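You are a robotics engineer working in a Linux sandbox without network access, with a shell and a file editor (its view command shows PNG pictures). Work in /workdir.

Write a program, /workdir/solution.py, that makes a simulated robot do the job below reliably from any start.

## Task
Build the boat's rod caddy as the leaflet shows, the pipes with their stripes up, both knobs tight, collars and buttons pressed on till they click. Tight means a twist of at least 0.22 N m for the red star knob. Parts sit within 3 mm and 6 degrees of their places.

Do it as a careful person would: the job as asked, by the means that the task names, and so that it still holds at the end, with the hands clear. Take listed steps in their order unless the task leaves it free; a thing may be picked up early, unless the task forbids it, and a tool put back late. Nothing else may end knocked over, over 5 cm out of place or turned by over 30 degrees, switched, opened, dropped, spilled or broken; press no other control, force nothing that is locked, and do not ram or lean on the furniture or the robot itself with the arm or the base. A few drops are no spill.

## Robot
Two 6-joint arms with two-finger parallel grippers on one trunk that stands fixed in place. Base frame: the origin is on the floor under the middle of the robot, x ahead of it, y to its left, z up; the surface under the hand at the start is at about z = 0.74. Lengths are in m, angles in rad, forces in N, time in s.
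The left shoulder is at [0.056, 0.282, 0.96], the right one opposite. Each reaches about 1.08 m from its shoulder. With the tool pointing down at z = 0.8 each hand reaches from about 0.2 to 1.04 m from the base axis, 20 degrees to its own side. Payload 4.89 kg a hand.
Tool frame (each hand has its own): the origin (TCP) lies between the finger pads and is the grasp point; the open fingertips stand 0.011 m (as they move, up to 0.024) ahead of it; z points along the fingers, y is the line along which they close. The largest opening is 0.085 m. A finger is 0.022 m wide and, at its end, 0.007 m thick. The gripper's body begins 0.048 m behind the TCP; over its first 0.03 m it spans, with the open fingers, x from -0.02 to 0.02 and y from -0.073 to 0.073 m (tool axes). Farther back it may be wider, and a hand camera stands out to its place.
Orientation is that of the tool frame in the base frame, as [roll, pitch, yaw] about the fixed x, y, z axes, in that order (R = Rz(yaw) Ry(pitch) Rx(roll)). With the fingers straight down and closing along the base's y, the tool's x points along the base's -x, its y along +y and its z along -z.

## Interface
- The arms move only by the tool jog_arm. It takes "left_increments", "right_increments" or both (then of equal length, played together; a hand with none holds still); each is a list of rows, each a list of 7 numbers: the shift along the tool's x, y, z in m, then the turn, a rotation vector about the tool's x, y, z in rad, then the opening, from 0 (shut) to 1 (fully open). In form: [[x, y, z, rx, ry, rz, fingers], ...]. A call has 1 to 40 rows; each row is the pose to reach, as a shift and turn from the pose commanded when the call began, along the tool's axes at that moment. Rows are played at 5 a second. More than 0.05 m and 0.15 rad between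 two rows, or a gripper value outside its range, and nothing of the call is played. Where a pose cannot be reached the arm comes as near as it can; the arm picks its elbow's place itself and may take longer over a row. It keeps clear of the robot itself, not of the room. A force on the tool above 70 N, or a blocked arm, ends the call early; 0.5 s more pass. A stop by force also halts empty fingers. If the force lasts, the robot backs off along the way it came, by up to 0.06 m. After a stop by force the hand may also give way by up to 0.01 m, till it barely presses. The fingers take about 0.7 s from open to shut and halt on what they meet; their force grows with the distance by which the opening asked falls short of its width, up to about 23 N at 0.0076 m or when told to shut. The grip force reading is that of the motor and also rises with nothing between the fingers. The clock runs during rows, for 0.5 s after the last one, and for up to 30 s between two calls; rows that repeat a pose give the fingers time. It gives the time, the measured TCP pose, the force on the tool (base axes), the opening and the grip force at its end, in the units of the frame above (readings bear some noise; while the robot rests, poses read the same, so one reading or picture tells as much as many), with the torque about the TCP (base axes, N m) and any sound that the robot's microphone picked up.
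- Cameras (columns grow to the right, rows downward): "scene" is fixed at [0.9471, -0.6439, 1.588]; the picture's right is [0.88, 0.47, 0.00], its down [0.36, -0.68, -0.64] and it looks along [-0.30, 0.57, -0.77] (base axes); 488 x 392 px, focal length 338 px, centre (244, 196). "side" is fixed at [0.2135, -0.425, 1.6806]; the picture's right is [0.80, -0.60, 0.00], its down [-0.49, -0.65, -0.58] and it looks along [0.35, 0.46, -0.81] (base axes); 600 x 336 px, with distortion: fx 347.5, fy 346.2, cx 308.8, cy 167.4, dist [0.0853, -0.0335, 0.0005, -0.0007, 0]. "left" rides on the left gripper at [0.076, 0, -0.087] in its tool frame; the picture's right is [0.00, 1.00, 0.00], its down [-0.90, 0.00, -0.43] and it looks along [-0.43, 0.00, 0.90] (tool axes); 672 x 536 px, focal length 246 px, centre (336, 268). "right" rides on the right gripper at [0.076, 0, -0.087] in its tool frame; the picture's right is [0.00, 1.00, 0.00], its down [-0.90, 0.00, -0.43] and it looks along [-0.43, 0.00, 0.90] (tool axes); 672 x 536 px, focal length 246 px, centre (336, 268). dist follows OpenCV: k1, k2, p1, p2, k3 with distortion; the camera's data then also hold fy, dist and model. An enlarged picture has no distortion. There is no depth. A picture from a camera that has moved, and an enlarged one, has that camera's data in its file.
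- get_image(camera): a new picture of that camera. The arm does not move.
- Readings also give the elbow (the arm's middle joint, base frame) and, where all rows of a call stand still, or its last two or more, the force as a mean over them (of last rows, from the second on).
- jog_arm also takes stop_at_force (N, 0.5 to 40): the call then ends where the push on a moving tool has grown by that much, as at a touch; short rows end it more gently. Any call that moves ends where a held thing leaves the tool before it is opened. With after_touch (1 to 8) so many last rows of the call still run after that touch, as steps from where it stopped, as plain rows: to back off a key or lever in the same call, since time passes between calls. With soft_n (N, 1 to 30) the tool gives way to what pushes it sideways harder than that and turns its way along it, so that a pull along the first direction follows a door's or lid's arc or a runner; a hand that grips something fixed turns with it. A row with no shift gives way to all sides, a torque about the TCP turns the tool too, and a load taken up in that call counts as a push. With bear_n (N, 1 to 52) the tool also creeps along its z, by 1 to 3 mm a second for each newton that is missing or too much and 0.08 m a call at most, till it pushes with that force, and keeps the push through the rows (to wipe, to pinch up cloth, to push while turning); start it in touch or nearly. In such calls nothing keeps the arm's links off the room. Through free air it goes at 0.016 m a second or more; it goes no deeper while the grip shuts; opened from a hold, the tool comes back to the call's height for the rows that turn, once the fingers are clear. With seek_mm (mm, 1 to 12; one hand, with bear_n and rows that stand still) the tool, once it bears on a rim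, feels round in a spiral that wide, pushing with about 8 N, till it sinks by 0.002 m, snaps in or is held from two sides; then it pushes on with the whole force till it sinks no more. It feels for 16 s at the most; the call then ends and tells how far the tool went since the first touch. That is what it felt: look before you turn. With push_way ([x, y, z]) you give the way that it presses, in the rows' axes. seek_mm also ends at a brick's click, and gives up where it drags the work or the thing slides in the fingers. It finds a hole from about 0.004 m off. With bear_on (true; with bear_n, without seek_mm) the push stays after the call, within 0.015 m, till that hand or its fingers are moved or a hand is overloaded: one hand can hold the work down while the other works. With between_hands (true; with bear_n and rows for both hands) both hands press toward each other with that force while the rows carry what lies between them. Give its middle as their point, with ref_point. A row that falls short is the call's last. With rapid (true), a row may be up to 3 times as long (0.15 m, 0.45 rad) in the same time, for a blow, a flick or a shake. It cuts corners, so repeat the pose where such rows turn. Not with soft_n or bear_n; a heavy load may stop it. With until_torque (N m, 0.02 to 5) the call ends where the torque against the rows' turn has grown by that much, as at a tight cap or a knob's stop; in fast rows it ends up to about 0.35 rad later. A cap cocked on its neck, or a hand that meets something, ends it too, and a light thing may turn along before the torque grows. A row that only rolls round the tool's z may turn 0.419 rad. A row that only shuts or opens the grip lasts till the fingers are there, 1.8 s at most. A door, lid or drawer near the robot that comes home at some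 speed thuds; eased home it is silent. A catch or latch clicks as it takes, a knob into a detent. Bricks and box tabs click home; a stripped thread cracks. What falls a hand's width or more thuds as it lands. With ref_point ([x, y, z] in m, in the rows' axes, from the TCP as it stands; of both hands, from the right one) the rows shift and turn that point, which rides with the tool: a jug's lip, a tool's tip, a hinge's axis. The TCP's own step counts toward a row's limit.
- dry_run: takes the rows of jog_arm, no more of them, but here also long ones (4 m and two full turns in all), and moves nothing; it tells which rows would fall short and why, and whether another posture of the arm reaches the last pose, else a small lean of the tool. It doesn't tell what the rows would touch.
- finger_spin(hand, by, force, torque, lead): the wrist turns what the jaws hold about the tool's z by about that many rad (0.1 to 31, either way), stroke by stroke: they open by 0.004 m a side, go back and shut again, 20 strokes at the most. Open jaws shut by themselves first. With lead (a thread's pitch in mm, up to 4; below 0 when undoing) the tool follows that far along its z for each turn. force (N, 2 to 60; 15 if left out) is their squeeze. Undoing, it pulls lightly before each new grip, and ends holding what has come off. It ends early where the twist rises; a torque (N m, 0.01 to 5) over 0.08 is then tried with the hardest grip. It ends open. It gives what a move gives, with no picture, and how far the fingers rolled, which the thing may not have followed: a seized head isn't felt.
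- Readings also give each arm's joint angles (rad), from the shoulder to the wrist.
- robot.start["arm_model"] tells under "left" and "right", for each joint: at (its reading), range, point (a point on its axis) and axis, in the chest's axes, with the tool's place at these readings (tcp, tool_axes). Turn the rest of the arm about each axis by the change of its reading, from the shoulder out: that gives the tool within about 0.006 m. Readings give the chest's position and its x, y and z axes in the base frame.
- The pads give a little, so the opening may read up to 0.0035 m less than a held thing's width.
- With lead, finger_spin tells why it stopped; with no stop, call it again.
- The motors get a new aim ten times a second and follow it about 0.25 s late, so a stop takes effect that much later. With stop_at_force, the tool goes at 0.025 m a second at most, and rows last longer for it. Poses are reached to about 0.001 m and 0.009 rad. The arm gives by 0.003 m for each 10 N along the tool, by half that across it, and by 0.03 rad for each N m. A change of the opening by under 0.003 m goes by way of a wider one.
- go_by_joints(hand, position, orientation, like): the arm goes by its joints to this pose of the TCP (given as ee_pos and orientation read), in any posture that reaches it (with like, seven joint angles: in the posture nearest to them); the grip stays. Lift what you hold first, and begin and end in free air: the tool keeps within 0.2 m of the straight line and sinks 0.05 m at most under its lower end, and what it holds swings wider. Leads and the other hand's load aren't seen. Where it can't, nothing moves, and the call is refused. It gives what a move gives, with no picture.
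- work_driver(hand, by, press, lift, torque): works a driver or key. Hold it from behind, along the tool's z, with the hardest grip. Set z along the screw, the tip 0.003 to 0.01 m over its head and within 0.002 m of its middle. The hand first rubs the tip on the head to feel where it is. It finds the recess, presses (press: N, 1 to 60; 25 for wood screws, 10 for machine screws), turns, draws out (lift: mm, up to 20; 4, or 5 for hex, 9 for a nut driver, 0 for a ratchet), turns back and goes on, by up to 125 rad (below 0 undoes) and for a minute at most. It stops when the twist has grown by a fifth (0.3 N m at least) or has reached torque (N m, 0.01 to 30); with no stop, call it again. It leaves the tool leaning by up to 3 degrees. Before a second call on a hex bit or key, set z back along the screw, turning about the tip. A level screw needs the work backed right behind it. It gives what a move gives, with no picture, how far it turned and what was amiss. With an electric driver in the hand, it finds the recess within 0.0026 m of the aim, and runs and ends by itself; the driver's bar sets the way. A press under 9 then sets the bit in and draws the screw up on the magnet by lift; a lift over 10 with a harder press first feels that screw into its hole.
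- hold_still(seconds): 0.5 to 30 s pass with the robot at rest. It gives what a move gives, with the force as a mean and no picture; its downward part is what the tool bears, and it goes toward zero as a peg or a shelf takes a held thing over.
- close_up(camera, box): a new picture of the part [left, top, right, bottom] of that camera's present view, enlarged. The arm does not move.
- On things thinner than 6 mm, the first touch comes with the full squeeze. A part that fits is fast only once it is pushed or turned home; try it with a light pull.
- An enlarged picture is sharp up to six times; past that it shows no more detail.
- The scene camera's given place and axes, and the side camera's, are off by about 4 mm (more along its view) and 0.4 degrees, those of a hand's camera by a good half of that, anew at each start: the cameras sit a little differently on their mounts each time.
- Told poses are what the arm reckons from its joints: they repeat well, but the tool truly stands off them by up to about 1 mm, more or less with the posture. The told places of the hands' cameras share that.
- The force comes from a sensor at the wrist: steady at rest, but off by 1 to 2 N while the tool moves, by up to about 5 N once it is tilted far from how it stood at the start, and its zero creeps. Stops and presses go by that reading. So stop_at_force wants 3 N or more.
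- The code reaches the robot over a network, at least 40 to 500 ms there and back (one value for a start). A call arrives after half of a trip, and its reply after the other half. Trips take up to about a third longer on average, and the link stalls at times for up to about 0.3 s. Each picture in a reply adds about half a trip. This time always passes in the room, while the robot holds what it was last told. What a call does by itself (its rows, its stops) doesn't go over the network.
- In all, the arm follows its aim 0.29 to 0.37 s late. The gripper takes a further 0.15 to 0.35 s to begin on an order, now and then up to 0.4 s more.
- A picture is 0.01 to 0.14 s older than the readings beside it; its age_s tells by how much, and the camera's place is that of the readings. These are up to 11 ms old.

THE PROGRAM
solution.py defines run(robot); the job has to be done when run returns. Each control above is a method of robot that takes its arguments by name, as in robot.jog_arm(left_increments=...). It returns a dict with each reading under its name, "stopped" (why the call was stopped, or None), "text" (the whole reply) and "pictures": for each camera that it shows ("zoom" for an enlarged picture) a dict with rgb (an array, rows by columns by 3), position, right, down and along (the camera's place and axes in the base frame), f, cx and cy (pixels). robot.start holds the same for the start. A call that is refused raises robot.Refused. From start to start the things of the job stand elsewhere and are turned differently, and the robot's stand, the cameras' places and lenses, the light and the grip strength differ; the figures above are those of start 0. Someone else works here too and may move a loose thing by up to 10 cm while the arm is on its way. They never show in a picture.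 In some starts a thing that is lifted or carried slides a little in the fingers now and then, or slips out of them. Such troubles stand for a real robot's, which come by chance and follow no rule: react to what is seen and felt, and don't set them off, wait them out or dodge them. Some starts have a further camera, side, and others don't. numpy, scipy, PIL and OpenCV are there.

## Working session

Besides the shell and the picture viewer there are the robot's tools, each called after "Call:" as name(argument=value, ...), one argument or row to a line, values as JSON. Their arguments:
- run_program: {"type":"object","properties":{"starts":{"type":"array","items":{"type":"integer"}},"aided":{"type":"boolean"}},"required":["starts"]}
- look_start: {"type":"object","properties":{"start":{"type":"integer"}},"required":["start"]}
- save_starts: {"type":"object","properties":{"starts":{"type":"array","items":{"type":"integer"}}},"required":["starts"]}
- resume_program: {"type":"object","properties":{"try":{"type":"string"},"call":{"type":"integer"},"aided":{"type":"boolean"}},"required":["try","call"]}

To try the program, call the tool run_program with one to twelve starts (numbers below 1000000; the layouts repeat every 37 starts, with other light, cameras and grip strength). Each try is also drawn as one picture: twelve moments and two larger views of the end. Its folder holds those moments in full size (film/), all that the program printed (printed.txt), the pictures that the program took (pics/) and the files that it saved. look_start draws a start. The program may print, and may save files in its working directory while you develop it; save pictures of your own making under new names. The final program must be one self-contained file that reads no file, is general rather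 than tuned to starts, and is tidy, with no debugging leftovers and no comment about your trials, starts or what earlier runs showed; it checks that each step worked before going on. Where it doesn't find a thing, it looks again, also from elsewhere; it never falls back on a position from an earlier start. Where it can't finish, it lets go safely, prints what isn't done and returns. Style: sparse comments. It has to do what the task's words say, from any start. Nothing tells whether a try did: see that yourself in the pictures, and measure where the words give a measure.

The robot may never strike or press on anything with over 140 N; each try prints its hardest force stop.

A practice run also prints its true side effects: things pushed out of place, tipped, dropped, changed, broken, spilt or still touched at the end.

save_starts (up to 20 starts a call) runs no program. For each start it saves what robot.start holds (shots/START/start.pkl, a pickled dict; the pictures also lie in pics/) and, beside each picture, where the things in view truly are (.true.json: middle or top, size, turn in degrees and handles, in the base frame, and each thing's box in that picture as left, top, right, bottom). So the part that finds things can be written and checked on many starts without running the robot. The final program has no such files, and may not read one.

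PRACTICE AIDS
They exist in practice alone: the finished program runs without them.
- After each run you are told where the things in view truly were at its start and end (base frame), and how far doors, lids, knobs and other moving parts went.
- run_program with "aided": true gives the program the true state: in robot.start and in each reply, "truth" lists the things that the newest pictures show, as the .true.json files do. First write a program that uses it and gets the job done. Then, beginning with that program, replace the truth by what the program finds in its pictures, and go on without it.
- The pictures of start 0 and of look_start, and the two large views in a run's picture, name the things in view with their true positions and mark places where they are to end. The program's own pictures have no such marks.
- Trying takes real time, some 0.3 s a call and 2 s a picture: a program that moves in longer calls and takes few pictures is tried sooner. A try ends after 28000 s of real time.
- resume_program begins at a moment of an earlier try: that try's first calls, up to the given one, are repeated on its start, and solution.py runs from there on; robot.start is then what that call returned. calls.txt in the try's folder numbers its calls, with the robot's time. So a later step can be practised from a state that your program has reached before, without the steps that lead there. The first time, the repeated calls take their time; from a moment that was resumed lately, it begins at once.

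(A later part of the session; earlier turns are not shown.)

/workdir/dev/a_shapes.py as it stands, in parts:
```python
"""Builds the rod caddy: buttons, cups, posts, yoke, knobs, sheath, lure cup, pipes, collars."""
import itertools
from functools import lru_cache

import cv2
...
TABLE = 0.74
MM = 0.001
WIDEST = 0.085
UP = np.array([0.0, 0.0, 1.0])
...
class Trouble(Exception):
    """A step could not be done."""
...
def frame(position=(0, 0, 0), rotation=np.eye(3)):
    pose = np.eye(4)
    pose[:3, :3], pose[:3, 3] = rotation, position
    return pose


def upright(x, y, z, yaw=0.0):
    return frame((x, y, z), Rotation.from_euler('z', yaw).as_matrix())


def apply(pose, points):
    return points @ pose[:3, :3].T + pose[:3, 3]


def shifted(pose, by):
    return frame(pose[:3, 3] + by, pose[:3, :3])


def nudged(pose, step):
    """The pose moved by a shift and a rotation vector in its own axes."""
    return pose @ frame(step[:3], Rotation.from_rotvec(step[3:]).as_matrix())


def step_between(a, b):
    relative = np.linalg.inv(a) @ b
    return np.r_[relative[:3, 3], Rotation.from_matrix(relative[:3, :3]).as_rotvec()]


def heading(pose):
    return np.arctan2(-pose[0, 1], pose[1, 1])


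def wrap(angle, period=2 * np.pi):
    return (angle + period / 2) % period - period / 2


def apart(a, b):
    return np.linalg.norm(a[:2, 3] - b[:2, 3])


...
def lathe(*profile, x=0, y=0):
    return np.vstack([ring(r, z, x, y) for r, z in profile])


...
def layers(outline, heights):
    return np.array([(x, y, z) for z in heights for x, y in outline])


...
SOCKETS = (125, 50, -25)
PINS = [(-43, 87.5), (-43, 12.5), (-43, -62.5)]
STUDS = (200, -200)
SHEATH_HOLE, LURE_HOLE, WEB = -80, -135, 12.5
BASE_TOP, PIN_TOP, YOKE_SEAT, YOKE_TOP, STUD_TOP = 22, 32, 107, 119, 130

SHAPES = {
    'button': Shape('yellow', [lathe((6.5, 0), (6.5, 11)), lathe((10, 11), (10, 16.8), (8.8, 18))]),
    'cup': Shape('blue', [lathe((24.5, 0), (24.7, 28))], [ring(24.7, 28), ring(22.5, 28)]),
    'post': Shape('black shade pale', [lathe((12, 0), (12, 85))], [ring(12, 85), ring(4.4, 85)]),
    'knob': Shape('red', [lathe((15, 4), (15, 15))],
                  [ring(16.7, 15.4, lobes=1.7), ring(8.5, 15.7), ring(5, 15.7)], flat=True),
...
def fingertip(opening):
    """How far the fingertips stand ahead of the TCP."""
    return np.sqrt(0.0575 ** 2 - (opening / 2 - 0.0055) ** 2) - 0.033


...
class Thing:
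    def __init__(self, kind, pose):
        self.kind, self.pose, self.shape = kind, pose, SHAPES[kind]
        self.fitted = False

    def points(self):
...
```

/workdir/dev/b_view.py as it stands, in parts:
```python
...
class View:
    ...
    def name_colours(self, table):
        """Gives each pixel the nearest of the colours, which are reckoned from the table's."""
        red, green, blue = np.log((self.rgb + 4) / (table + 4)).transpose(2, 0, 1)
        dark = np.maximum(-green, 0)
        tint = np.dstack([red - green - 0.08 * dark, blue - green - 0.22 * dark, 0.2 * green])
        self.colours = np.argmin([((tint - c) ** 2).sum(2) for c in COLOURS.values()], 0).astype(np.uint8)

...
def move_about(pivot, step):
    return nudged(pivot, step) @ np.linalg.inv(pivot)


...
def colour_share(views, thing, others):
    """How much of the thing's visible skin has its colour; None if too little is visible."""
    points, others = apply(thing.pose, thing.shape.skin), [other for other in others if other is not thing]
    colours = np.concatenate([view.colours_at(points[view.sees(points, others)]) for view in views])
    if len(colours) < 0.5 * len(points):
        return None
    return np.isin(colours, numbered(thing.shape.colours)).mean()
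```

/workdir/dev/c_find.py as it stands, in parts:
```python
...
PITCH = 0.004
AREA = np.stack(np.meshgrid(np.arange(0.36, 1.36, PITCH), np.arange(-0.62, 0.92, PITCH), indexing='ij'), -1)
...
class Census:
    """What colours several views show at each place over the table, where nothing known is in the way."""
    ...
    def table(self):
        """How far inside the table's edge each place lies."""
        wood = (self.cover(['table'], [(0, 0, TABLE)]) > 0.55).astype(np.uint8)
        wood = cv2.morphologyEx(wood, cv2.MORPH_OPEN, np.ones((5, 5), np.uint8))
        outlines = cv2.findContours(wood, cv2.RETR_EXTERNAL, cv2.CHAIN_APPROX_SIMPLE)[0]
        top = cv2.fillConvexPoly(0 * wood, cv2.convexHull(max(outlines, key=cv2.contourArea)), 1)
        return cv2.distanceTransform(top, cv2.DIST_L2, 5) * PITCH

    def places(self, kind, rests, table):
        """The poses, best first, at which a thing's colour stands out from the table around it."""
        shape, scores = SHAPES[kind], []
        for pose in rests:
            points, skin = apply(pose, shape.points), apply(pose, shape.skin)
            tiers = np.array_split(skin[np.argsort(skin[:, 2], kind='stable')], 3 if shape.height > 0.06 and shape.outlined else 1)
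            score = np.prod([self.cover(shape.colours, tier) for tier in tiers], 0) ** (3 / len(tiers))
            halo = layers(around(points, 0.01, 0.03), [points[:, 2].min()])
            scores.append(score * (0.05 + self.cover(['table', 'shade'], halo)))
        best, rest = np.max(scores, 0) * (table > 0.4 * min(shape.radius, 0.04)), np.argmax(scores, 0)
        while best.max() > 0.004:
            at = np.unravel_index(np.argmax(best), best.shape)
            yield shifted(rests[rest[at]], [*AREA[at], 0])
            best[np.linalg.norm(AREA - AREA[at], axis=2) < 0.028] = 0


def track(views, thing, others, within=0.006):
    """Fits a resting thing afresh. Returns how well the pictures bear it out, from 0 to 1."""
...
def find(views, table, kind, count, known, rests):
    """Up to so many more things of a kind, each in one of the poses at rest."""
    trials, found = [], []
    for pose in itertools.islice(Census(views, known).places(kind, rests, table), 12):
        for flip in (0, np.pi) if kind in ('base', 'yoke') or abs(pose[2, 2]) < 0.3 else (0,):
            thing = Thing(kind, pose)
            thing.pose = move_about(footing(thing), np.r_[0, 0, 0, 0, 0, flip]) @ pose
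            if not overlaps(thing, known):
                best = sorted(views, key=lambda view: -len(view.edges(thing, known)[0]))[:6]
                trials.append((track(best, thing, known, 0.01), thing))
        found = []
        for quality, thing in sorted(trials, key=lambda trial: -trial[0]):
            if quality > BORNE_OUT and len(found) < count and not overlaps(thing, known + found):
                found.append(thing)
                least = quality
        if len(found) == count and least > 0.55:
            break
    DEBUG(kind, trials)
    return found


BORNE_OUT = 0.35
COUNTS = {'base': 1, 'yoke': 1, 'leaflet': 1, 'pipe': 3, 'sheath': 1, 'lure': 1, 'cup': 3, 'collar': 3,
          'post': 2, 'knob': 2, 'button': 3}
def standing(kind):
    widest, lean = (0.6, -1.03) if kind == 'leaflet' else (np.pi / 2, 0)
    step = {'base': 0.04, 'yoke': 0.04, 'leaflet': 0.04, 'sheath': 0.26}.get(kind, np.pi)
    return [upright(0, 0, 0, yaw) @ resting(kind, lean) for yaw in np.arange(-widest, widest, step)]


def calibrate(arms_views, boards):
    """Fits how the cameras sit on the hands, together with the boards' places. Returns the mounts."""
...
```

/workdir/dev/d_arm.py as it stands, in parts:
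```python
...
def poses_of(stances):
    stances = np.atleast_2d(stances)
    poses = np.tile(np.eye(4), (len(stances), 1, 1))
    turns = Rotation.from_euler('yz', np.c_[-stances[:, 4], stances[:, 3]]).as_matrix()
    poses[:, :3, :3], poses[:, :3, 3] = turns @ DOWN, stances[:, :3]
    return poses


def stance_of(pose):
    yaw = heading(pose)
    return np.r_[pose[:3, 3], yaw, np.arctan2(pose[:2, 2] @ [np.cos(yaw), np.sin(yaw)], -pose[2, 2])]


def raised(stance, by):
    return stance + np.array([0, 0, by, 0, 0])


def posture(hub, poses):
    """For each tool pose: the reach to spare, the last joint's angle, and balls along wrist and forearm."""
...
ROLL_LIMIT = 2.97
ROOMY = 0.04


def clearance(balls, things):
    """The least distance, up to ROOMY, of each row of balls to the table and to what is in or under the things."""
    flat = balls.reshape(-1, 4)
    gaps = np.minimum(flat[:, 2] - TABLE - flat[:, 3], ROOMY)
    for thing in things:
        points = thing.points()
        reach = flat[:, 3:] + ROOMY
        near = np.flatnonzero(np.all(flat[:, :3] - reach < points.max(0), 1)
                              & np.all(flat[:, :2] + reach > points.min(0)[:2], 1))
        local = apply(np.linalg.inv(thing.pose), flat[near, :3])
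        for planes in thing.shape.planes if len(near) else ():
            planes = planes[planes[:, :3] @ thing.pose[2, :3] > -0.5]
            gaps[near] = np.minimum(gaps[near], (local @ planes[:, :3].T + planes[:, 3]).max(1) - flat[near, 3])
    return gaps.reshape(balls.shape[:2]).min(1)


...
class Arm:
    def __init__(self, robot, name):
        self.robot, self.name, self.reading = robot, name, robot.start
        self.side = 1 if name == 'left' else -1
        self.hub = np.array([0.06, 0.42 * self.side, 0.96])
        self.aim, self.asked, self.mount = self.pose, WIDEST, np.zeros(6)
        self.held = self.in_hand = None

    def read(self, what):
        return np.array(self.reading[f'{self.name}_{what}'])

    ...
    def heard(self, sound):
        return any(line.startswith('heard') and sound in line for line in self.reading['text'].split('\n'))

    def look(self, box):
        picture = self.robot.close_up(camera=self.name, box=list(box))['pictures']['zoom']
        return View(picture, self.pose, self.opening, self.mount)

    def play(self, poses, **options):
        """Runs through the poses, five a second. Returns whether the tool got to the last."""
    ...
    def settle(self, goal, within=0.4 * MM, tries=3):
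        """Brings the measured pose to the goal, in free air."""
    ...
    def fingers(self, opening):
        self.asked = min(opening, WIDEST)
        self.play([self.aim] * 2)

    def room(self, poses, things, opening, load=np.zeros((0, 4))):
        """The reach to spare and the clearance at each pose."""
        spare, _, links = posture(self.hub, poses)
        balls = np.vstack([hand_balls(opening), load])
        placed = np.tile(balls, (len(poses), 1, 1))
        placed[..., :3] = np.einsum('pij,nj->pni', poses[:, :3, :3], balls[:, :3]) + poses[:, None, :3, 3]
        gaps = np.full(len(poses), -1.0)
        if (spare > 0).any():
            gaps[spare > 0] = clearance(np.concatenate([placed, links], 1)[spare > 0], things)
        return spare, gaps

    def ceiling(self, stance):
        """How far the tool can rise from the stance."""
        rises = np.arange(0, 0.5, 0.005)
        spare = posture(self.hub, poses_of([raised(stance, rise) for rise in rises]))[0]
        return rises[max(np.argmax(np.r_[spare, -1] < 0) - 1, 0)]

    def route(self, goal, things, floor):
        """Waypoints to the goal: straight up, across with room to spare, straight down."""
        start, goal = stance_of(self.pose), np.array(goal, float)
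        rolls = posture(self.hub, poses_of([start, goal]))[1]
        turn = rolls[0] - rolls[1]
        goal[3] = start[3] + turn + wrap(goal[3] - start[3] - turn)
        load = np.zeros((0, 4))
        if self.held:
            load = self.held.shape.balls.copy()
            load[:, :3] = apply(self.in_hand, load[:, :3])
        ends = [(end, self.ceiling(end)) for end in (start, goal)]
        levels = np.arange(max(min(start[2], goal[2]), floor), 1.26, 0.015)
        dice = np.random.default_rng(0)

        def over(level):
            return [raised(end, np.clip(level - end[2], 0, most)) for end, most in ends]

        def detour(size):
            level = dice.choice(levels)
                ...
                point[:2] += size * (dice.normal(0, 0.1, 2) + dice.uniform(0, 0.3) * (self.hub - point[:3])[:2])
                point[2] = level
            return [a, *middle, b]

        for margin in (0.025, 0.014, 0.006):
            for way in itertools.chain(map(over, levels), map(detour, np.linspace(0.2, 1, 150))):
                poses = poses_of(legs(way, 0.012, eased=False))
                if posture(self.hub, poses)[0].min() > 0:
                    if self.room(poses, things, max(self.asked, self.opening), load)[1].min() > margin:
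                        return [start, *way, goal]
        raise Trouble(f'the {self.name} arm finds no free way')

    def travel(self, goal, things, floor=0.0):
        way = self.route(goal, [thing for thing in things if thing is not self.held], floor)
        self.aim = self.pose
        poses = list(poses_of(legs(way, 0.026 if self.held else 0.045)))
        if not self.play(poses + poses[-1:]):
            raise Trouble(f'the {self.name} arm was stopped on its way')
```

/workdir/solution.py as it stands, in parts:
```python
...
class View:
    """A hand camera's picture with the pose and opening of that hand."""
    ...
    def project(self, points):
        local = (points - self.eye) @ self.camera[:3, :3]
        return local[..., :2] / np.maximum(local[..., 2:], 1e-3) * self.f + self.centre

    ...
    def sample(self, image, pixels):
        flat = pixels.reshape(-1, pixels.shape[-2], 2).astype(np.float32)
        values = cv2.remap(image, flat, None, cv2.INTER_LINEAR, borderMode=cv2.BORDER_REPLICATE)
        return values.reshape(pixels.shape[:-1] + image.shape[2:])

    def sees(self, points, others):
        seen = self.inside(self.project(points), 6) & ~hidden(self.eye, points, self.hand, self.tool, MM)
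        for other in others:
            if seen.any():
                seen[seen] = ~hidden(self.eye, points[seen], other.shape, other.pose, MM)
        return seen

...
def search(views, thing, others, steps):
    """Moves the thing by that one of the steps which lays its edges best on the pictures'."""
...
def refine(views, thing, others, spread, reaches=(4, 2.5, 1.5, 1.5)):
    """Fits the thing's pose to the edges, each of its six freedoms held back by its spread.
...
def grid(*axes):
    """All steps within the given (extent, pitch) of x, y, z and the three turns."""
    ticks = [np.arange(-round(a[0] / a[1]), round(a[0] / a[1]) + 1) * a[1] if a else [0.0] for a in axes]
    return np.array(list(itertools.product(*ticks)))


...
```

View /workdir/pics/m.png

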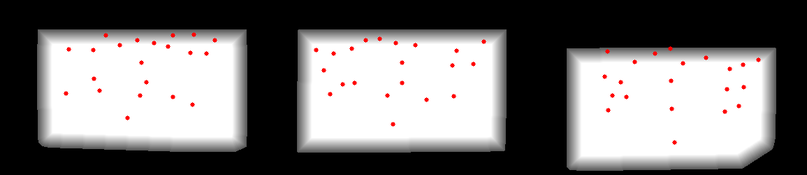

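```bash
cd /workdir; ls runs/014_start0/pics | head -5; head -c 400 runs/014_start0/calls.txt; df -h . | tail -1
python3 - <<'E'
s=open('dev/c_find.py').read()
s=s.replace("(table > 0.4 * min(shape.radius, 0.04))","(table > 0.08 * shape.height - 0.005)")
s=s.replace("return cv2.distanceTransform(top, cv2.DIST_L2, 5) * PITCH","return (cv2.distanceTransform(top, cv2.DIST_L2, 5) - cv2.distanceTransform(1 - top, cv2.DIST_L2, 5)) * PITCH")
s=s.replace("    DEBUG(kind, trials)\n","    DEBUG(kind, trials) #DBG\n")
open('dev/c_find.py','w').write(s)
s=open('dev/a_shapes.py').read()
s=s.replace("lathe((15, 4), (15, 15))","lathe((17.5, 0), (17.5, 15))")
s=s.replace("""        self.kind, self.pose, self.shape = kind, pose, SHAPES[kind]
        self.fitted = False
""","""        self.kind, self.pose = kind, pose

    @property
    def shape(self):
        return SHAPES[self.kind]
""")
open('dev/a_shapes.py','w').write(s)
s=open('dev/d_arm.py').read()
s=s.replace('''    """The least distance, up to ROOMY, of each row of balls to the table and to what is in or under the things."""
    flat = balls.reshape(-1, 4)
    gaps = np.minimum(flat[:, 2] - TABLE - flat[:, 3], ROOMY)
    for thing in things:
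''','''    """How near, up to ROOMY, each row of balls comes to each thing or what is under it, and to the table."""
    flat = balls.reshape(-1, 4)
    table = np.full((len(things) + 1, len(flat)), ROOMY)
    table[-1] = np.minimum(flat[:, 2] - TABLE - flat[:, 3], ROOMY)
    for gaps, thing in zip(table, things):
''').replace("return gaps.reshape(balls.shape[:2]).min(1)","return table.reshape(-1, *balls.shape[:2]).min(2).T")
s=s.replace("gaps = np.full(len(poses), -1.0)","gaps = np.full((len(poses), len(things) + 1), -1.0)").replace("and the clearance at each pose","and the clearances at each pose")
s=s.replace('''    def route(self, goal, things, floor):''','''    def route(self, start, goal, things, opening, load, floor=0.0):''')
s=s.replace("start, goal = stance_of(self.pose), np.array(goal, float)","goal = np.array(goal, float)")
s=s.replace('''        load = np.zeros((0, 4))
        if self.held:
            load = self.held.shape.balls.copy()
            load[:, :3] = apply(self.in_hand, load[:, :3])
''','').replace("max(self.asked, self.opening), load)","opening, load)")
s=s.replace("        raise Trouble(f'the {self.name} arm finds no free way')\n","        return None\n")
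s=s.replace('''        way = self.route(goal, [thing for thing in things if thing is not self.held], floor)
''','''        load = carried(self.held, self.in_hand) if self.held else NO_LOAD
        things = [thing for thing in things if thing is not self.held]
        way = self.route(stance_of(self.pose), goal, things, max(self.asked, self.opening), load, floor)
        if way is None:
            raise Trouble(f'the {self.name} arm finds no free way')
''').replace("load=np.zeros((0, 4))","load=NO_LOAD")
s=s.replace("ROOMY = 0.04\n","""ROOMY = 0.04
NO_LOAD = np.zeros((0, 4))


def carried(part, in_hand):
    return np.c_[apply(in_hand, part.shape.balls[:, :3]), part.shape.balls[:, 3]]
""")
s=s.replace("self.held = self.in_hand = None","self.held = self.in_hand = self.width = self.table_colour = None")
s=s.replace('''        return View(picture, self.pose, self.opening, self.mount)
''','''        view = View(picture, self.pose, self.opening, self.mount)
        view.n = self.robot._n #DBG
        if self.table_colour is not None:
            view.name_colours(self.table_colour)
        return view
''')
open('dev/d_arm.py','w').write(s)
E
cat > dev/e_plan.py <<'E'


# ---------------------------------------------------------------- planning grips

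# In mm: the width that the jaws read; the least height of the fingertips; from where to where the pads bear.
Grip = namedtuple('Grip', 'width tips low high')
GRIPS = {'button': Grip(19.6, 6, 11, 18), 'cup': Grip(49.2, 14.5, 15, 28), 'post': Grip(23.6, 52, 52, 85),
         'yoke': Grip(37.2, 1.5, 2, 12), 'knob': Grip(36, 3.5, 4, 15), 'sheath': Grip(32, 67.5, 68, 80),
         'lure': Grip(52, 62.5, 63, 73), 'pipe': Grip(42, 114, 114, 155), 'collar': Grip(53.6, 7, 22, 27)}
LEANS = np.radians([0, 8, -8, 16, -16, 24, -24, 32, -32, 40, -40, 48, -48, -56])
PAD = np.array(list(itertools.product(np.linspace(-11, 11, 12), np.linspace(-37, 0, 19)))) * MM
ALL_ROUND = np.arange(24) * np.pi / 12
CHECK_LIFT = 4 * MM

# A hold is a tool pose in the part's frame; `turn` is the one about its axis that the part is taken to have.
Hold = namedtuple('Hold', 'tool width turn')
Plan = namedtuple('Plan', 'cost arm part hold goal')
Place = namedtuple('Place', 'pose drop turns lean')


def spun(pose, turn):
    return pose @ upright(0, 0, 0, turn)


def opened(kind, width):
    """The opening with which the fingers go down round a part."""
    return 0.058 if kind == 'yoke' else width + 0.013


def holds(part):
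    """The ways to grip a part where it rests."""
    grip, kind = GRIPS[part.kind], part.kind
    turns = {'yoke': [0], 'sheath': [0, np.pi], 'knob': np.arange(5) * 0.4 * np.pi}.get(kind, ALL_ROUND)
    sides = {'yoke': [(0, grip.width), (np.pi, grip.width)], 'knob': [(0, grip.width), (np.pi, grip.width)],
             'sheath': [(0, grip.width), (np.pi / 2, 46)]}.get(kind, [(0, grip.width)])
    centre = apply(part.pose, np.array([0, WEB if kind == 'yoke' else 0, (grip.low + grip.high) / 2]) * MM)
    tips, low, high = part.pose[2, 3] + np.array(grip[1:]) * MM
    for (side, width), lean in itertools.product(sides, LEANS):
        if kind == 'yoke' and abs(lean) > 0.45:
            continue
        across, along = PAD[:, 0], PAD[:, 1] + fingertip(width * MM)
        out = along * np.sin(lean) - across * np.cos(lean)
        up = -across * np.sin(lean) - along * np.cos(lean)
        z = tips - up.min()
        ahead = out[(z + up >= low) & (z + up <= high)].mean()
        for turn in turns:
            pose = spun(part.pose, turn)
            yaw = heading(pose) + side
            tool = poses_of([*(centre[:2] - ahead * np.array([np.cos(yaw), np.sin(yaw)])), z, yaw, lean])[0]
            yield Hold(np.linalg.inv(pose) @ tool, width * MM, turn)


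def awkwardness(arm, tools, rise, things, opening):
    """The cost of working at each tool pose and straight above it; infinite where that can't be done."""
    lifted, top = tools.copy(), tools.copy()
    lifted[:, 2, 3] += CHECK_LIFT
    top[:, 2, 3] += rise
    spare, gaps = arm.room(lifted, things, opening)
    spare = np.minimum(spare, posture(arm.hub, top)[0])
    crowding = ((0.006 / np.maximum(gaps, MM)) ** 2 - (0.006 / ROOMY) ** 2)[:, :-1].sum(1)
    cost = 2 * (1 + tools[:, 2, 2]) + crowding + 0.5 * (0.01 / (abs(spare) + 0.01)) ** 2
    return np.where((spare > 0.001) & (gaps.min(1) > 0.003), cost, np.inf)


def pickups(arm, part, things):
    """For each different hold on a part, the best turn of it and its cost."""
    ways, best = list(holds(part)), {}
    things = [thing for thing in things if thing is not part or part.kind != 'yoke']
    for width in {hold.width for hold in ways}:
        some = [hold for hold in ways if hold.width == width]
        tools = np.array([spun(part.pose, hold.turn) @ hold.tool for hold in some])
        costs = awkwardness(arm, tools, 0.06, things, opened(part.kind, width))
        costs += 0.03 * abs(posture(arm.hub, tools)[1])
        for cost, hold in zip(costs, some):
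            key = tuple(hold.tool.round(3).ravel())
            if cost < best.get(key, [np.inf])[0]:
                best[key] = cost, hold
    return list(best.values())


def plans(arm, part, picks, place, things):
    """Plans by which an arm takes a part to a place."""
    things, found = [thing for thing in things if thing is not part], []
    goals = np.array([spun(place.pose, turn) for turn in place.turns])
    for cost, hold in picks:
        tools = goals @ hold.tool
        if -tools[0, 2, 2] > np.cos(place.lean) - 1e-3:
            costs = awkwardness(arm, tools, place.drop + HOVER, things, hold.width + 0.009)
            costs += 3 * (1 + tools[:, 2, 2]) + 0.03 * abs(posture(arm.hub, tools)[1])
            if costs.min() < np.inf:
                found.append(Plan(cost + costs.min(), arm, part, hold, goals[np.argmin(costs)]))
    return found


HOVER = 0.014


def has_way(plan, place, things):
    """Whether the part can be carried as planned."""
    start = stance_of(spun(plan.part.pose, plan.hold.turn) @ plan.hold.tool)
    goal = raised(stance_of(plan.goal @ plan.hold.tool), place.drop + HOVER)
    others = [thing for thing in things if thing is not plan.part]
    load = carried(plan.part, np.linalg.inv(plan.hold.tool))
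    return plan.arm.route(start, goal, others, plan.hold.width, load) is not None
E
cat > dev/f_job.py <<'E'


# ---------------------------------------------------------------- the job

# In the base's frame, in mm: where the foot of each part ends, and the height at which it meets its seat.
Slot = namedtuple('Slot', 'kind x y z entry')
STEPS = [[Slot('button', x, y, BASE_TOP, PIN_TOP) for x, y in PINS],
         [Slot('cup', 0, y, BASE_TOP - 12, BASE_TOP) for y in SOCKETS],
         [Slot('post', 0, y, BASE_TOP, STUD_TOP) for y in STUDS],
         [Slot('yoke', 0, 0, YOKE_SEAT, STUD_TOP)],
         [Slot('knob', 0, y, YOKE_TOP, STUD_TOP) for y in STUDS],
         [Slot('sheath', 0, SHEATH_HOLE, YOKE_TOP - 66, YOKE_TOP)],
         [Slot('lure', 0, LURE_HOLE, YOKE_TOP - 61, YOKE_TOP)],
         [Slot('pipe', 0, y, PIPE_FOOT, YOKE_TOP) for y in SOCKETS],
         [Slot('collar', 0, y, PIPE_FOOT + 150, PIPE_FOOT + 165) for y in SOCKETS]]
FAR_BOX, NEAR_BOX, WHOLE_BOX = (84, 0, 588, 402), (126, 85, 546, 420), (0, 0, 672, 536)
SURVEY_Y = {'left': (0.62, 0.38, 0.14), 'right': (-0.38, -0.16, 0.04)}
FEELING = [np.zeros(2)] + [r * np.array([np.cos(a), np.sin(a)]) for r, n in ((0.001, 4), (0.002, 7))
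                           for a in np.arange(n) * 2 * np.pi / n]


class Job:
    def __init__(self, robot):
        self.arms = [Arm(robot, 'left'), Arm(robot, 'right')]
        self.things, self.fitted = [], {}
        self.table = self.busy = None

    def the(self, kind):
        return next(thing for thing in self.things if thing.kind == kind)

    def loose(self, kind=None):
        return [thing for thing in self.things if thing.kind in GRIPS and kind in (None, thing.kind)
                and thing not in self.fitted.values() and all(thing is not arm.held for arm in self.arms)]

    def place_of(self, slot):
        turns = {'yoke': [0], 'sheath': [0, np.pi]}.get(slot.kind, ALL_ROUND)
        return Place(self.the('base').pose @ upright(slot.x * MM, slot.y * MM, slot.z * MM),
                     (slot.entry - slot.z) * MM, turns, 0 if slot.kind == 'knob' else 0.45)

    # ------------------------------------------------------------ getting about and looking

    def park(self, arm):
        arm.travel([0.45, 0.58 * arm.side, 1.15, 0, 0], self.things, 1.1)

    def go(self, arm, stance, floor=0.97):
        """Takes an arm to a stance, once the other is out of the way."""
        if self.busy is not arm:
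            self.park(next(other for other in self.arms if other is not arm))
            self.busy = arm
        arm.travel(stance, self.things, floor)

    def overview(self, arm, x=0.7):
        arm.asked, views = WIDEST, []
        for y in sorted(SURVEY_Y[arm.name], key=lambda y: abs(y - arm.pose[1, 3])):
            self.go(arm, [x, y, 1.17, 0, 0.1], 1.1)
            views.append(arm.look(FAR_BOX))
        if arm.table_colour is None:
            points = layers(AREA[65:160:3, 80:300:3].reshape(-1, 2), [TABLE])
            arm.table_colour = np.median(np.vstack(
                [view.sample(view.rgb, view.project(points[view.sees(points, [])])) for view in views]), 0)
            for view in views:
                view.name_colours(arm.table_colour)
        return views

    def find_boards(self, views):
        self.table, self.things = Census(views, []).table(), []
        for kind in ('base', 'yoke'):
            self.things += find(views, self.table, kind, 1, self.things, standing(kind))
        return any(thing.kind == 'base' for thing in self.things)

    def survey(self):
        """Finds the base, fits the cameras' mounts on it and finds everything else."""
        seen = []
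        for arm in self.arms:
            views = self.overview(arm)
            for x in (0.62, 0.78):
                if not self.things and not self.find_boards(views):
                    views += self.overview(arm, x)
            if not any(thing.kind == 'base' for thing in self.things):
                raise Trouble('the base is not to be seen')
            out = self.the('base').pose[:2, 3] + [0, 0.1 * arm.side] - arm.hub[:2]
            spot = arm.hub[:2] + out * min(1, 0.8 / np.linalg.norm(out))
            for yaw in (-0.5, 0.7, 1.9):
                self.go(arm, [*spot, 1.02, -arm.side * yaw, 0], 1.02)
                views.append(arm.look(FAR_BOX))
            seen.append(views)
        for _ in range(2):
            for arm, mount in zip(self.arms, calibrate(seen, self.things)):
                arm.mount = mount
            if not self.find_boards(sum(seen, [])):
                raise Trouble('the base is not to be seen')
        say('mounts', *[a.mount * 1e3 for a in self.arms]) #DBG
        if not self.take_stock(sum(seen, [])):
            self.look_again()

    def take_stock(self, views):
        """Drops the loose things that the views gainsay and seeks what is lacking. Returns whether all is known."""
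        for thing in self.loose():
            if colour_share(views, thing, self.things) is not None and track(views, thing, self.things) < BORNE_OUT:
                say('gone', thing.kind, thing.pose[:3, 3]) #DBG
                self.things.remove(thing)
        for kind in self.lacking():
            self.things += find(views, self.table, kind, self.lacking()[kind], self.things, standing(kind))
        say('lacking', self.lacking()) #DBG
        return not self.lacking()

    def lacking(self):
        counts = {kind: count - sum(thing.kind == kind for thing in self.things) for kind, count in COUNTS.items()}
        return {kind: count for kind, count in counts.items() if count > 0}

    def look_again(self):
        """Looks over the table, from more and more places, till everything is found."""
        views = []
        for x in (0.72, 0.6):
            for arm in sorted(self.arms, key=lambda arm: arm is not self.busy):
                views += self.overview(arm, x)
                self.locate_caddy(views, 0.012)
                if self.take_stock(views):
                    return

    def locate_caddy(self, views, within=0.005):
        """Fits the base, with all that is on it, to the views."""
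        base = self.the('base')
        caddy = [base, *self.fitted.values()]
        level = upright(*base.pose[:2, 3], TABLE, heading(base.pose)) @ np.linalg.inv(base.pose)
        before = [level @ thing.pose for thing in caddy]
        guides = [thing for thing in caddy if thing.kind in ('base', 'yoke', 'cup', 'button')]
        for steps in (grid((0.001, 0.0005), (0.001, 0.0005)),
                      grid((within, within / 8), (within, within / 8), yaw=(within * 5, within / 1.5))):
            for thing, pose in zip(caddy, before):
                thing.pose = pose
            search(views, guides, self.things, base.pose, steps)
            quality = refine(views, guides, self.things, base.pose, (0.002, 0.002, 0.0005, 0, 0, 0.01))
            move = base.pose @ np.linalg.inv(before[0])
            for thing, pose in zip(caddy, before):
                thing.pose = move @ pose if quality > 0.45 else pose
            if quality > 0.7:
                break
        note(views[-1], 'caddy', self, q=quality, d=step_between(before[0], base.pose) * 1e3) #DBG
        return quality > 0.45

    # ------------------------------------------------------------ planning

    def best_plan(self, options, place_of):
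        """The cheapest of the plans whose way is free."""
        for plan in sorted(options, key=lambda plan: plan.cost)[:6]:
            if has_way(plan, place_of, self.things):
                return plan
        return None

    def choose(self, slots):
        """A slot and a plan to fill it, such that the other parts of the kind fit the other slots best."""
        parts = self.loose(slots[0].kind)
        if not parts:
            raise Trouble(f'no {slots[0].kind} is to be seen')
        options = {}
        for part, arm in itertools.product(parts, self.arms):
            picks = pickups(arm, part, self.things)
            for slot in slots:
                options.setdefault((part, slot), []).extend(plans(arm, part, picks, self.place_of(slot), self.things))

        def cost(pair):
            return min([plan.cost + 0.3 * (plan.arm is not self.busy) for plan in options[pair]] + [8])

        pairs = min((list(zip(parts, order)) for order in itertools.permutations(slots)),
                    key=lambda pairs: sum(map(cost, pairs)))
        for part, slot in sorted(pairs, key=cost):
            plan = self.best_plan(options[part, slot], self.place_of(slot))
            if plan:
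                return part, slot, plan
        return *min(pairs, key=cost), None

    def free_places(self, part, near):
        """Roomy spots on the table, the nearest first."""
        spots = AREA[::8, ::8][self.table[::8, ::8] > 0.05]
        balls = np.c_[spots, np.tile([TABLE + 0.005, part.shape.radius], (len(spots), 1))]
        room = clearance(balls[:, None], [thing for thing in self.things if thing is not part])[:, :-1].min(1)
        spots = spots[room > 0.025]
        cost = np.linalg.norm(spots - near, axis=1) + 5 * (ROOMY - room[room > 0.025]) + np.maximum(spots[:, 0] - 0.75, 0)
        while cost.min(initial=np.inf) < np.inf:
            spot = spots[np.argmin(cost)]
            cost[np.linalg.norm(spots - spot, axis=1) < 0.06] = np.inf
            yield Place(upright(*spot, TABLE), 0, ALL_ROUND, 1.0)

    def can_fit(self, part, slot, things):
        return any(plans(arm, part, pickups(arm, part, things), self.place_of(slot), things) for arm in self.arms)

    def make_way(self, part, slot):
        """Sets a part down where it can be fitted from, or else moves aside what hems it or its slot in."""
        seat = self.place_of(slot).pose
        if self.relocate(part, seat[:2, 3], lambda things, moved: self.can_fit(moved, slot, things)):
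            return
        for other in sorted(self.loose(), key=lambda other: min(apart(other.pose, part.pose), apart(other.pose, seat)))[:6]:
            if other is not part and other.kind != 'yoke':
                def freed(things, moved):
                    return min(apart(moved.pose, part.pose), apart(moved.pose, seat)) > 0.17
                if self.relocate(other, other.pose[:2, 3], freed):
                    return
        raise Trouble(f'the {part.kind} can not be reached')

    def relocate(self, part, near, suits):
        picks = [(arm, pickups(arm, part, self.things)) for arm in self.arms]
        for place in itertools.islice(self.free_places(part, near), 25 * any(some for _, some in picks)):
            plan = self.best_plan([plan for arm, some in picks for plan in plans(arm, part, some, place, self.things)], place)
            if plan:
                moved = Thing(part.kind, plan.goal)
                if suits([moved if thing is part else thing for thing in self.things], moved):
                    say('relocate', part.kind, part.pose[:2, 3], plan.goal[:2, 3], plan.arm.name, plan.cost) #DBG
                    self.pick(plan)
                    self.set_down(plan.arm, plan.goal)
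                    return True
        return False

    # ------------------------------------------------------------ handling

    def clear_of(self, part, stance, by):
        """The stance raised till the fingertips are well above the part, as far as the arm reaches."""
        rise = part.points()[:, 2].max() + by + 0.027 - stance[2]
        return raised(stance, min(max(rise, 0.03), self.busy.ceiling(stance)))

    def pick(self, plan):
        arm, part, hold = plan.arm, plan.part, plan.hold
        self.go_by(arm)
        arm.asked = opened(part.kind, hold.width)
        stance = stance_of(spun(part.pose, hold.turn) @ hold.tool)
        self.go(arm, self.clear_of(part, stance, 0.03))
        view = arm.look(WHOLE_BOX if part.kind == 'yoke' else NEAR_BOX)
        before = part.pose
        quality = track([view], part, self.things)
        note(view, 'above', self, q=quality, d=step_between(before, part.pose) * 1e3) #DBG
        if quality < BORNE_OUT:
            self.things.remove(part)
            raise Trouble(f'the {part.kind} is no longer there')
        for other in self.loose():
            share = colour_share([view], other, self.things)
            if share is not None and share < 0.2:
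                raise Trouble(f'a {other.kind} is no longer there')
        part.pose = spun(part.pose, hold.turn + nearest_turn(part.kind, before, part.pose))
        tool = part.pose @ hold.tool
        top = shifted(tool, UP * (part.points()[:, 2].max() + 0.03 - tool[2, 3]))
        arm.settle(top, MM, 2)
        if not arm.play(arm.line(tool, 0.005) + [tool], stop_at_force=6):
            raise Trouble(f'the fingers met something on the way to the {part.kind}')
        arm.fingers(0)
        say('   gripped', arm.opening, arm.read('grasp_force'), step_between(tool, arm.pose) * 1e3) #DBG
        if abs(arm.opening - hold.width) > 0.004:
            raise Trouble(f'the {part.kind} is not well in the fingers')
        arm.held, arm.width, arm.in_hand = part, arm.opening, np.linalg.inv(arm.pose) @ part.pose
        arm.in_hand[1, 3] = np.linalg.inv(hold.tool)[1, 3]
        arm.play([shifted(arm.aim, UP * rise) for rise in (0.002, 0.006, 0.012)])

    def release(self, arm):
        """Lets go and rises clear."""
        part, arm.held = arm.held, None
        arm.fingers(0.058 if part.kind == 'yoke' else arm.opening + 0.009)
        arm.aim = arm.pose
        above = poses_of(self.clear_of(part, stance_of(arm.pose), 0.025))[0]
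        arm.play([shifted(arm.aim, UP * 0.003)] + arm.line(above, 0.015)[1:] + [above])

    def lower(self, arm, to, force, slow_at=()):
        """Lowers the held part till its foot is at a height or it meets something, slowly near the given heights."""
        foot = (arm.aim @ arm.in_hand)[2, 3]
        heights = [foot]
        while heights[-1] > to:
            slow = any(-0.003 < heights[-1] - height < 0.007 for height in (to + 0.002, *slow_at))
            heights.append(max(heights[-1] - (0.001 if slow else 0.005), to))
        arm.play([shifted(arm.aim, UP * (height - foot)) for height in heights[1:] + heights[-1:]], stop_at_force=force)
        say('   lowered', round((arm.held.pose[2, 3] - to) * 1e3, 1), arm.read('wrist_force'), arm.read('moment'), bool(arm.reading['stopped']), arm.heard('')) #DBG

    def set_down(self, arm, goal):
        part = arm.held
        self.go(arm, raised(stance_of(goal @ np.linalg.inv(arm.in_hand)), HOVER + 0.006), 0)
        self.see_held(arm, arm.look(NEAR_BOX))
        arm.settle(shifted(goal, UP * 0.008) @ np.linalg.inv(arm.in_hand), MM, 1)
        self.lower(arm, TABLE - 0.004, 3)
        self.release(arm)
        part.pose = goal

    def see_held(self, arm, view):
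        """Fits how the part lies in the fingers."""
        part = arm.held
        part.pose = before = arm.pose @ arm.in_hand
        pivot = upright(*apply(before, np.array([0, 0, GRIPS[part.kind].low * MM])), heading(arm.pose))
        spread = (0.002, 0.0006, 0.0005, 0.01, 0.02, 0.02 if part.kind in ('yoke', 'sheath', 'knob') else 0)
        best = 0, before
        for steps in (grid((0.002, 0.0004), (0.0008, 0.0004)),
                      grid((0.008, 0.0005), z=(0.016, 0.001), pitch=(0.15, 0.03))):
            part.pose = before
            search([view], [part], self.things, pivot, steps)
            quality = refine([view], [part], self.things, pivot, spread)
            if quality > best[0] + 0.1:
                best = quality, part.pose
            if quality > 0.7:
                break
        part.pose = best[1]
        arm.in_hand = np.linalg.inv(arm.pose) @ part.pose
        note(view, 'held', self, q=best[0], d=step_between(pivot, part.pose @ np.linalg.inv(before) @ pivot) * 1e3) #DBG

    def aim_for(self, arm, slot):
        """Looks at the held part and its slot. Returns the pose in which it is to end."""
        view = arm.look(WHOLE_BOX if slot.kind == 'yoke' else NEAR_BOX)
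        if not self.locate_caddy([view]):
            raise Trouble('the caddy is not where it was')
        self.see_held(arm, view)
        seat = self.place_of(slot).pose
        if slot.kind == 'collar':
            pipe = next(part for other, part in self.fitted.items() if other.kind == 'pipe' and other.y == slot.y)
            refine([view], [pipe], self.things, pipe.pose, (0.0003, 0.0003, 0, 0.005, 0.005, 0))
            seat = shifted(seat, (apply(pipe.pose, UP * pipe.shape.height) - seat[:3, 3]) * [1, 1, 0])
        return spun(seat, nearest_turn(slot.kind, arm.held.pose, seat) if slot.kind != 'knob'
                    else heading(arm.held.pose) - heading(seat))

    def insert(self, arm, slot):
        """Brings the held part into its slot, feeling about where it meets a rim."""
        part, drop = arm.held, (slot.entry - slot.z) * MM
        seat = self.aim_for(arm, slot)
        entry = seat[2, 3] + drop
        rims = [entry] + [seat[2, 3] + 0.0235] * (slot.kind == 'pipe')
        slack = {'button': 0.006, 'collar': 0.008, 'knob': drop + 0.002}.get(slot.kind, 0.003)
        height = drop + 0.004
        for attempt, offset in enumerate(FEELING):
            goal = shifted(seat, [*offset, height])
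            if height < drop - 0.02:
                hole = shifted(seat, UP * (drop - 0.006))
                goal = move_about(frame(hole[:3, 3]), np.r_[0, 0, 0, offset[1], -offset[0], 0] / (drop - height)) \
                    @ shifted(seat, UP * height)
            arm.settle(goal @ np.linalg.inv(arm.in_hand))
            say('   settled', step_between(goal, part.pose) * 1e3) #DBG
            self.lower(arm, seat[2, 3] - 0.002, 5 if slot.kind == 'knob' else 11, rims)
            height = part.pose[2, 3] - seat[2, 3]
            if height < slack:
                return
            height += 0.003
            if attempt in (0, 4):
                arm.play([shifted(arm.aim, UP * 0.003)] * 2)
                seat = self.aim_for(arm, slot)
        raise Trouble(f'the {slot.kind} does not go in')

    def press(self, arm, depth, force):
        """Pushes straight down, slowly. Returns whether it clicked."""
        start = arm.aim
        arm.play([shifted(start, -UP * down) for down in np.arange(0.0007, depth, 0.0007)], stop_at_force=force)
        clicked = arm.heard('snap')
        say('   pressed', (start - arm.pose)[2, 3] * 1e3, arm.read('wrist_force'), clicked) #DBG
        return clicked

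    def press_home(self, arm, part):
        """Presses on a part's top with the fingertips till it clicks."""
        opening = 0.045 if part.kind == 'collar' else 0.004
        top = apply(part.pose, UP * part.shape.height)
        arm.asked = opening
        tools = poses_of([[*top[:2], top[2] + fingertip(opening) + 0.006, yaw, 0] for yaw in ALL_ROUND])
        costs = awkwardness(arm, tools, 0.02, [thing for thing in self.things if thing is not part], opening)
        tool = tools[np.argmin(costs + 0.1 * abs(wrap(ALL_ROUND - heading(arm.pose))))]
        arm.settle(shifted(tool, UP * 0.012), MM, 1)
        arm.settle(tool, MM / 2, 2)
        clicked = self.press(arm, 0.027, 40)
        arm.aim = arm.pose
        arm.play(arm.line(poses_of(self.clear_of(part, stance_of(tool), 0.025))[0], 0.015))
        return clicked

    def turn(self, arm, by, step, **options):
        start, rows = arm.aim, int(abs(by) / step) + 1
        return arm.play([nudged(start, np.r_[0, 0, 0, 0, 0, by * k / rows]) for k in range(1, rows + 1)], **options)

    def screw(self, arm):
        """Runs the held knob down its stud with a light grip, then tightens it with the full one."""
        part, width, lobe = arm.held, arm.opening, np.pi / 5

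        def roll():
            return posture(arm.hub, arm.aim[None])[1][0]

        def take_anew(sunk, grip):
            arm.fingers(width + 0.009)
            self.turn(arm, -((roll() + 2.9) // lobe) * lobe, 0.41)
            arm.play([shifted(arm.aim, -UP * sunk)])
            arm.fingers(grip)

        arm.held = None
        for stroke in range(16):
            first = roll()
            free = self.turn(arm, 2.9 - first, 0.41, until_torque=0.12)
            say('   stroke', round(roll() - first, 2), arm.pose[:3, 3] * 1e3, arm.read('wrist_force'), arm.read('moment'), arm.opening, free) #DBG
            if not free:
                break
            take_anew((roll() - first) / (2 * np.pi) * 1.25 * MM, width - 0.003)
        take_anew(0, 0)
        for _ in range(4):
            before = arm.read('moment')[2]
            free = self.turn(arm, 1.2, 0.035, until_torque=TIGHT)
            say('   tighten', roll(), before, arm.read('moment'), arm.opening, free, arm.reading['stopped']) #DBG
            if not free:
                break
        arm.held = part
        return not free

    def is_seated(self, arm, slot, part):
        """Looks whether a part sits in its slot."""
        view = arm.look(WHOLE_BOX if slot.kind == 'yoke' else NEAR_BOX)
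        self.locate_caddy([view])
        seat = self.place_of(slot).pose
        part.pose = seat = spun(seat, nearest_turn(slot.kind, part.pose, seat))
        search([view], [part], self.things, seat,
               grid((0.0005, 0.0005), (0.0005, 0.0005), (0.004, 0.0005), yaw=(0.63, 0.07) if slot.kind == 'knob' else None))
        quality = refine([view], [part], self.things, part.pose,
                         (0.0003, 0.0003, 0.002, 0.005, 0.005, 0.01 if slot.kind in ('yoke', 'sheath', 'knob') else 0))
        error = step_between(seat, part.pose)
        note(view, 'seated', self, q=quality, d=error * 1e3) #DBG
        return quality > 0.4 and np.linalg.norm(error[:3]) < 0.0025

    def fit(self, slot, plan):
        arm, part = plan.arm, plan.part
        say(f'== {slot.kind} {slot.y} {arm.name} cost {plan.cost:.2f}', stance_of(spun(part.pose, plan.hold.turn) @ plan.hold.tool), stance_of(plan.goal @ plan.hold.tool)[3:]) #DBG
        self.pick(plan)
        hover = (slot.entry - slot.z) * MM + HOVER
        self.go(arm, raised(stance_of(plan.goal @ np.linalg.inv(arm.in_hand)), hover), 0)
        self.insert(arm, slot)
        done = True
        if slot.kind == 'button':
            done = arm.heard('snap') or self.press(arm, 0.012, 20)
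        elif slot.kind == 'collar':
            done = arm.heard('snap')
        elif slot.kind == 'knob':
            done = self.screw(arm)
        self.release(arm)
        if not done and slot.kind != 'knob':
            done = self.press_home(arm, part)
        seated = self.is_seated(arm, slot, part)
        say('   RESULT', done, seated) #DBG
        self.fitted[slot] = part

    def build(self):
        if not self.things:
            self.survey()
        for step in STEPS:
            troubles = 0
            while slots := [slot for slot in step if slot not in self.fitted]:
                checkpoint(self) #DBG
                try:
                    part, slot, plan = self.choose(slots)
                    if plan:
                        self.fit(slot, plan)
                    else:
                        self.make_way(part, slot)
                except Trouble as trouble:
                    print('Trouble:', trouble)
                    troubles += 1
                    if troubles > 2 or self.busy.held:
                        raise
                    self.recover()

    def recover(self):
        arm = self.busy
        arm.fingers(min(arm.opening + 0.012, WIDEST))
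        arm.aim = arm.pose
        arm.play(arm.line(shifted(arm.aim, UP * min(0.08, arm.ceiling(stance_of(arm.pose))))))
        self.look_again()


def nearest_turn(kind, wanted, pose):
    """The turn about its axis that leaves a part as it is and brings it nearest to a pose."""
    turn = heading(wanted) - heading(pose)
    period = {'yoke': 2 * np.pi, 'sheath': np.pi, 'knob': 0.4 * np.pi}.get(kind)
    return turn if period is None else period * round(turn / period)


TIGHT = 0.33


def run(robot):
    job = Job(robot)
    job = restore(job, robot) #DBG
    try:
        job.build()
    except Trouble as trouble:
        print('Not done:', trouble)
    else:
        job.park(job.busy)
    finally: #DBG
        dump() #DBG
E
python3 - <<'E'
s=open('/workdir/dev/f_job.py').read()
s=s.replace('''    def go(self, arm, stance, floor=0.97):
        """Takes an arm to a stance, once the other is out of the way."""
        if self.busy is not arm:
            self.park(next(other for other in self.arms if other is not arm))
            self.busy = arm
''','''    def use(self, arm):
        """Takes the other arm out of this one's way."""
        if self.busy is not arm:
            self.park(next(other for other in self.arms if other is not arm))
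            self.busy = arm

    def go(self, arm, stance, floor=0.97):
        self.use(arm)
''').replace("self.go_by(arm)","self.use(arm)")
open('/workdir/dev/f_job.py','w').write(s)
s=open('/workdir/dev/a_shapes.py').read()
s=s.replace("import itertools\n","import itertools\nfrom collections import namedtuple\n").replace("BASE_TOP, PIN_TOP, YOKE_SEAT, YOKE_TOP, STUD_TOP = 22, 32, 107, 119, 130","PIPE_FOOT, BASE_TOP, PIN_TOP, YOKE_SEAT, YOKE_TOP, STUD_TOP = 14.5, 22, 32, 107, 119, 130")
open('/workdir/dev/a_shapes.py','w').write(s)
E
cat > dev/z_dbg.py <<'E'


import pickle, time as _time
np.set_printoptions(precision=2, suppress=True, linewidth=200)
_LOG, _TXT, _ROBOT = [], [], [None]
def DEBUG(*a): pass
def say(*a):
    line = f"#{_ROBOT[0]._n} " + ' '.join(str(np.round(x, 4)) if isinstance(x, float) else str(x) for x in a)
    _TXT.append(line)
    open('log.txt', 'a').write(line + '\n')
def note(view, tag, job, **k):
    _LOG.append(dict(n=view.n, tag=tag, cam=view.camera, f=view.f, centre=view.centre, tool=view.tool, opening=job.busy.opening,
                     things=[(t.kind, t.pose.copy()) for t in job.things], held=job.things.index(job.busy.held) if job.busy.held in job.things else None))
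    say('   ' + tag, *[f'{a}={np.round(b, 2)}' for a, b in k.items()])
def checkpoint(job):
    st = dict(things=[(t.kind, t.pose) for t in job.things], fitted={tuple(s): job.things.index(t) for s, t in job.fitted.items()},
              table=job.table, busy=job.arms.index(job.busy), arms=[(a.aim, a.asked, a.mount, a.table_colour) for a in job.arms])
    pickle.dump(st, open(f'state_{_ROBOT[0]._n}.pkl', 'wb')); say('checkpoint', 't', job.busy.reading['t'])
def restore(job, robot):
    _ROBOT[0] = robot
    if RESUME:
        import base64, zlib
        st = pickle.loads(zlib.decompress(base64.b64decode(RESUME)))
        job.things = [Thing(*t) for t in st['things']]; job.fitted = {next(s for step in STEPS for s in step if (s.kind, s.y) == (k[0], k[2])): job.things[i] for k, i in st['fitted'].items()}
        job.table = st['table'].astype(np.float32); job.busy = job.arms[st['busy']]
        for a, v in zip(job.arms, st['arms']): a.aim, a.asked, a.mount, a.table_colour = v
    return job
def dump():
    pickle.dump(_LOG, open('notes.pkl', 'wb'))
E
cat > dev/build.py <<'E'
"""python3 dev/build.py [final | runs/X CALL]"""
import sys,glob,pickle,base64,zlib,re
s=''.join(open(f).read() for f in sorted(glob.glob('/workdir/dev/[a-h]_*.py')))
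if sys.argv[1:]==['final']:
    s=''.join(l for l in s.splitlines(True) if '#DBG' not in l)
else:
    r=None
    if len(sys.argv)>2:
        st=pickle.load(open(f'{sys.argv[1]}/state_{sys.argv[2]}.pkl','rb')); st['table']=st['table'].astype('float16'); r=base64.b64encode(zlib.compress(pickle.dumps(st))).decode()
    s+=open('/workdir/dev/z_dbg.py').read()+f'RESUME = {r!r}\n'
open('/workdir/solution.py','w').write(s); compile(s,'s','exec')
E
python3 dev/build.py; wc solution.py
```

```text
000_left.json
000_left.png
000_right.json
000_right.png
000_scene.json
1 3.0 s jog_arm
2 6.8 s jog_arm
3 7.0 s close_up
4 9.8 s jog_arm
5 9.9 s close_up
6 12.7 s jog_arm
7 12.9 s close_up
8 15.2 s jog_arm
9 15.4 s close_up
10 18.7 s jog_arm
11 18.9 s close_up
12 22.2 s jog_arm
13 22.4 s close_up
14 27.4 s jog_arm
15 30.4 s jog_arm
16 30.6 s close_up
17 33.1 s jog_arm
18 33.3 s close_up
19 35.8 s jog_arm
20 36.2 s close_up
21 38.8 s jog_arm
22 39.0 s close_up
23 42.3 /dev/vda        252G  2.0G   80G   3% /
 1382  7830 66296 solution.py
```

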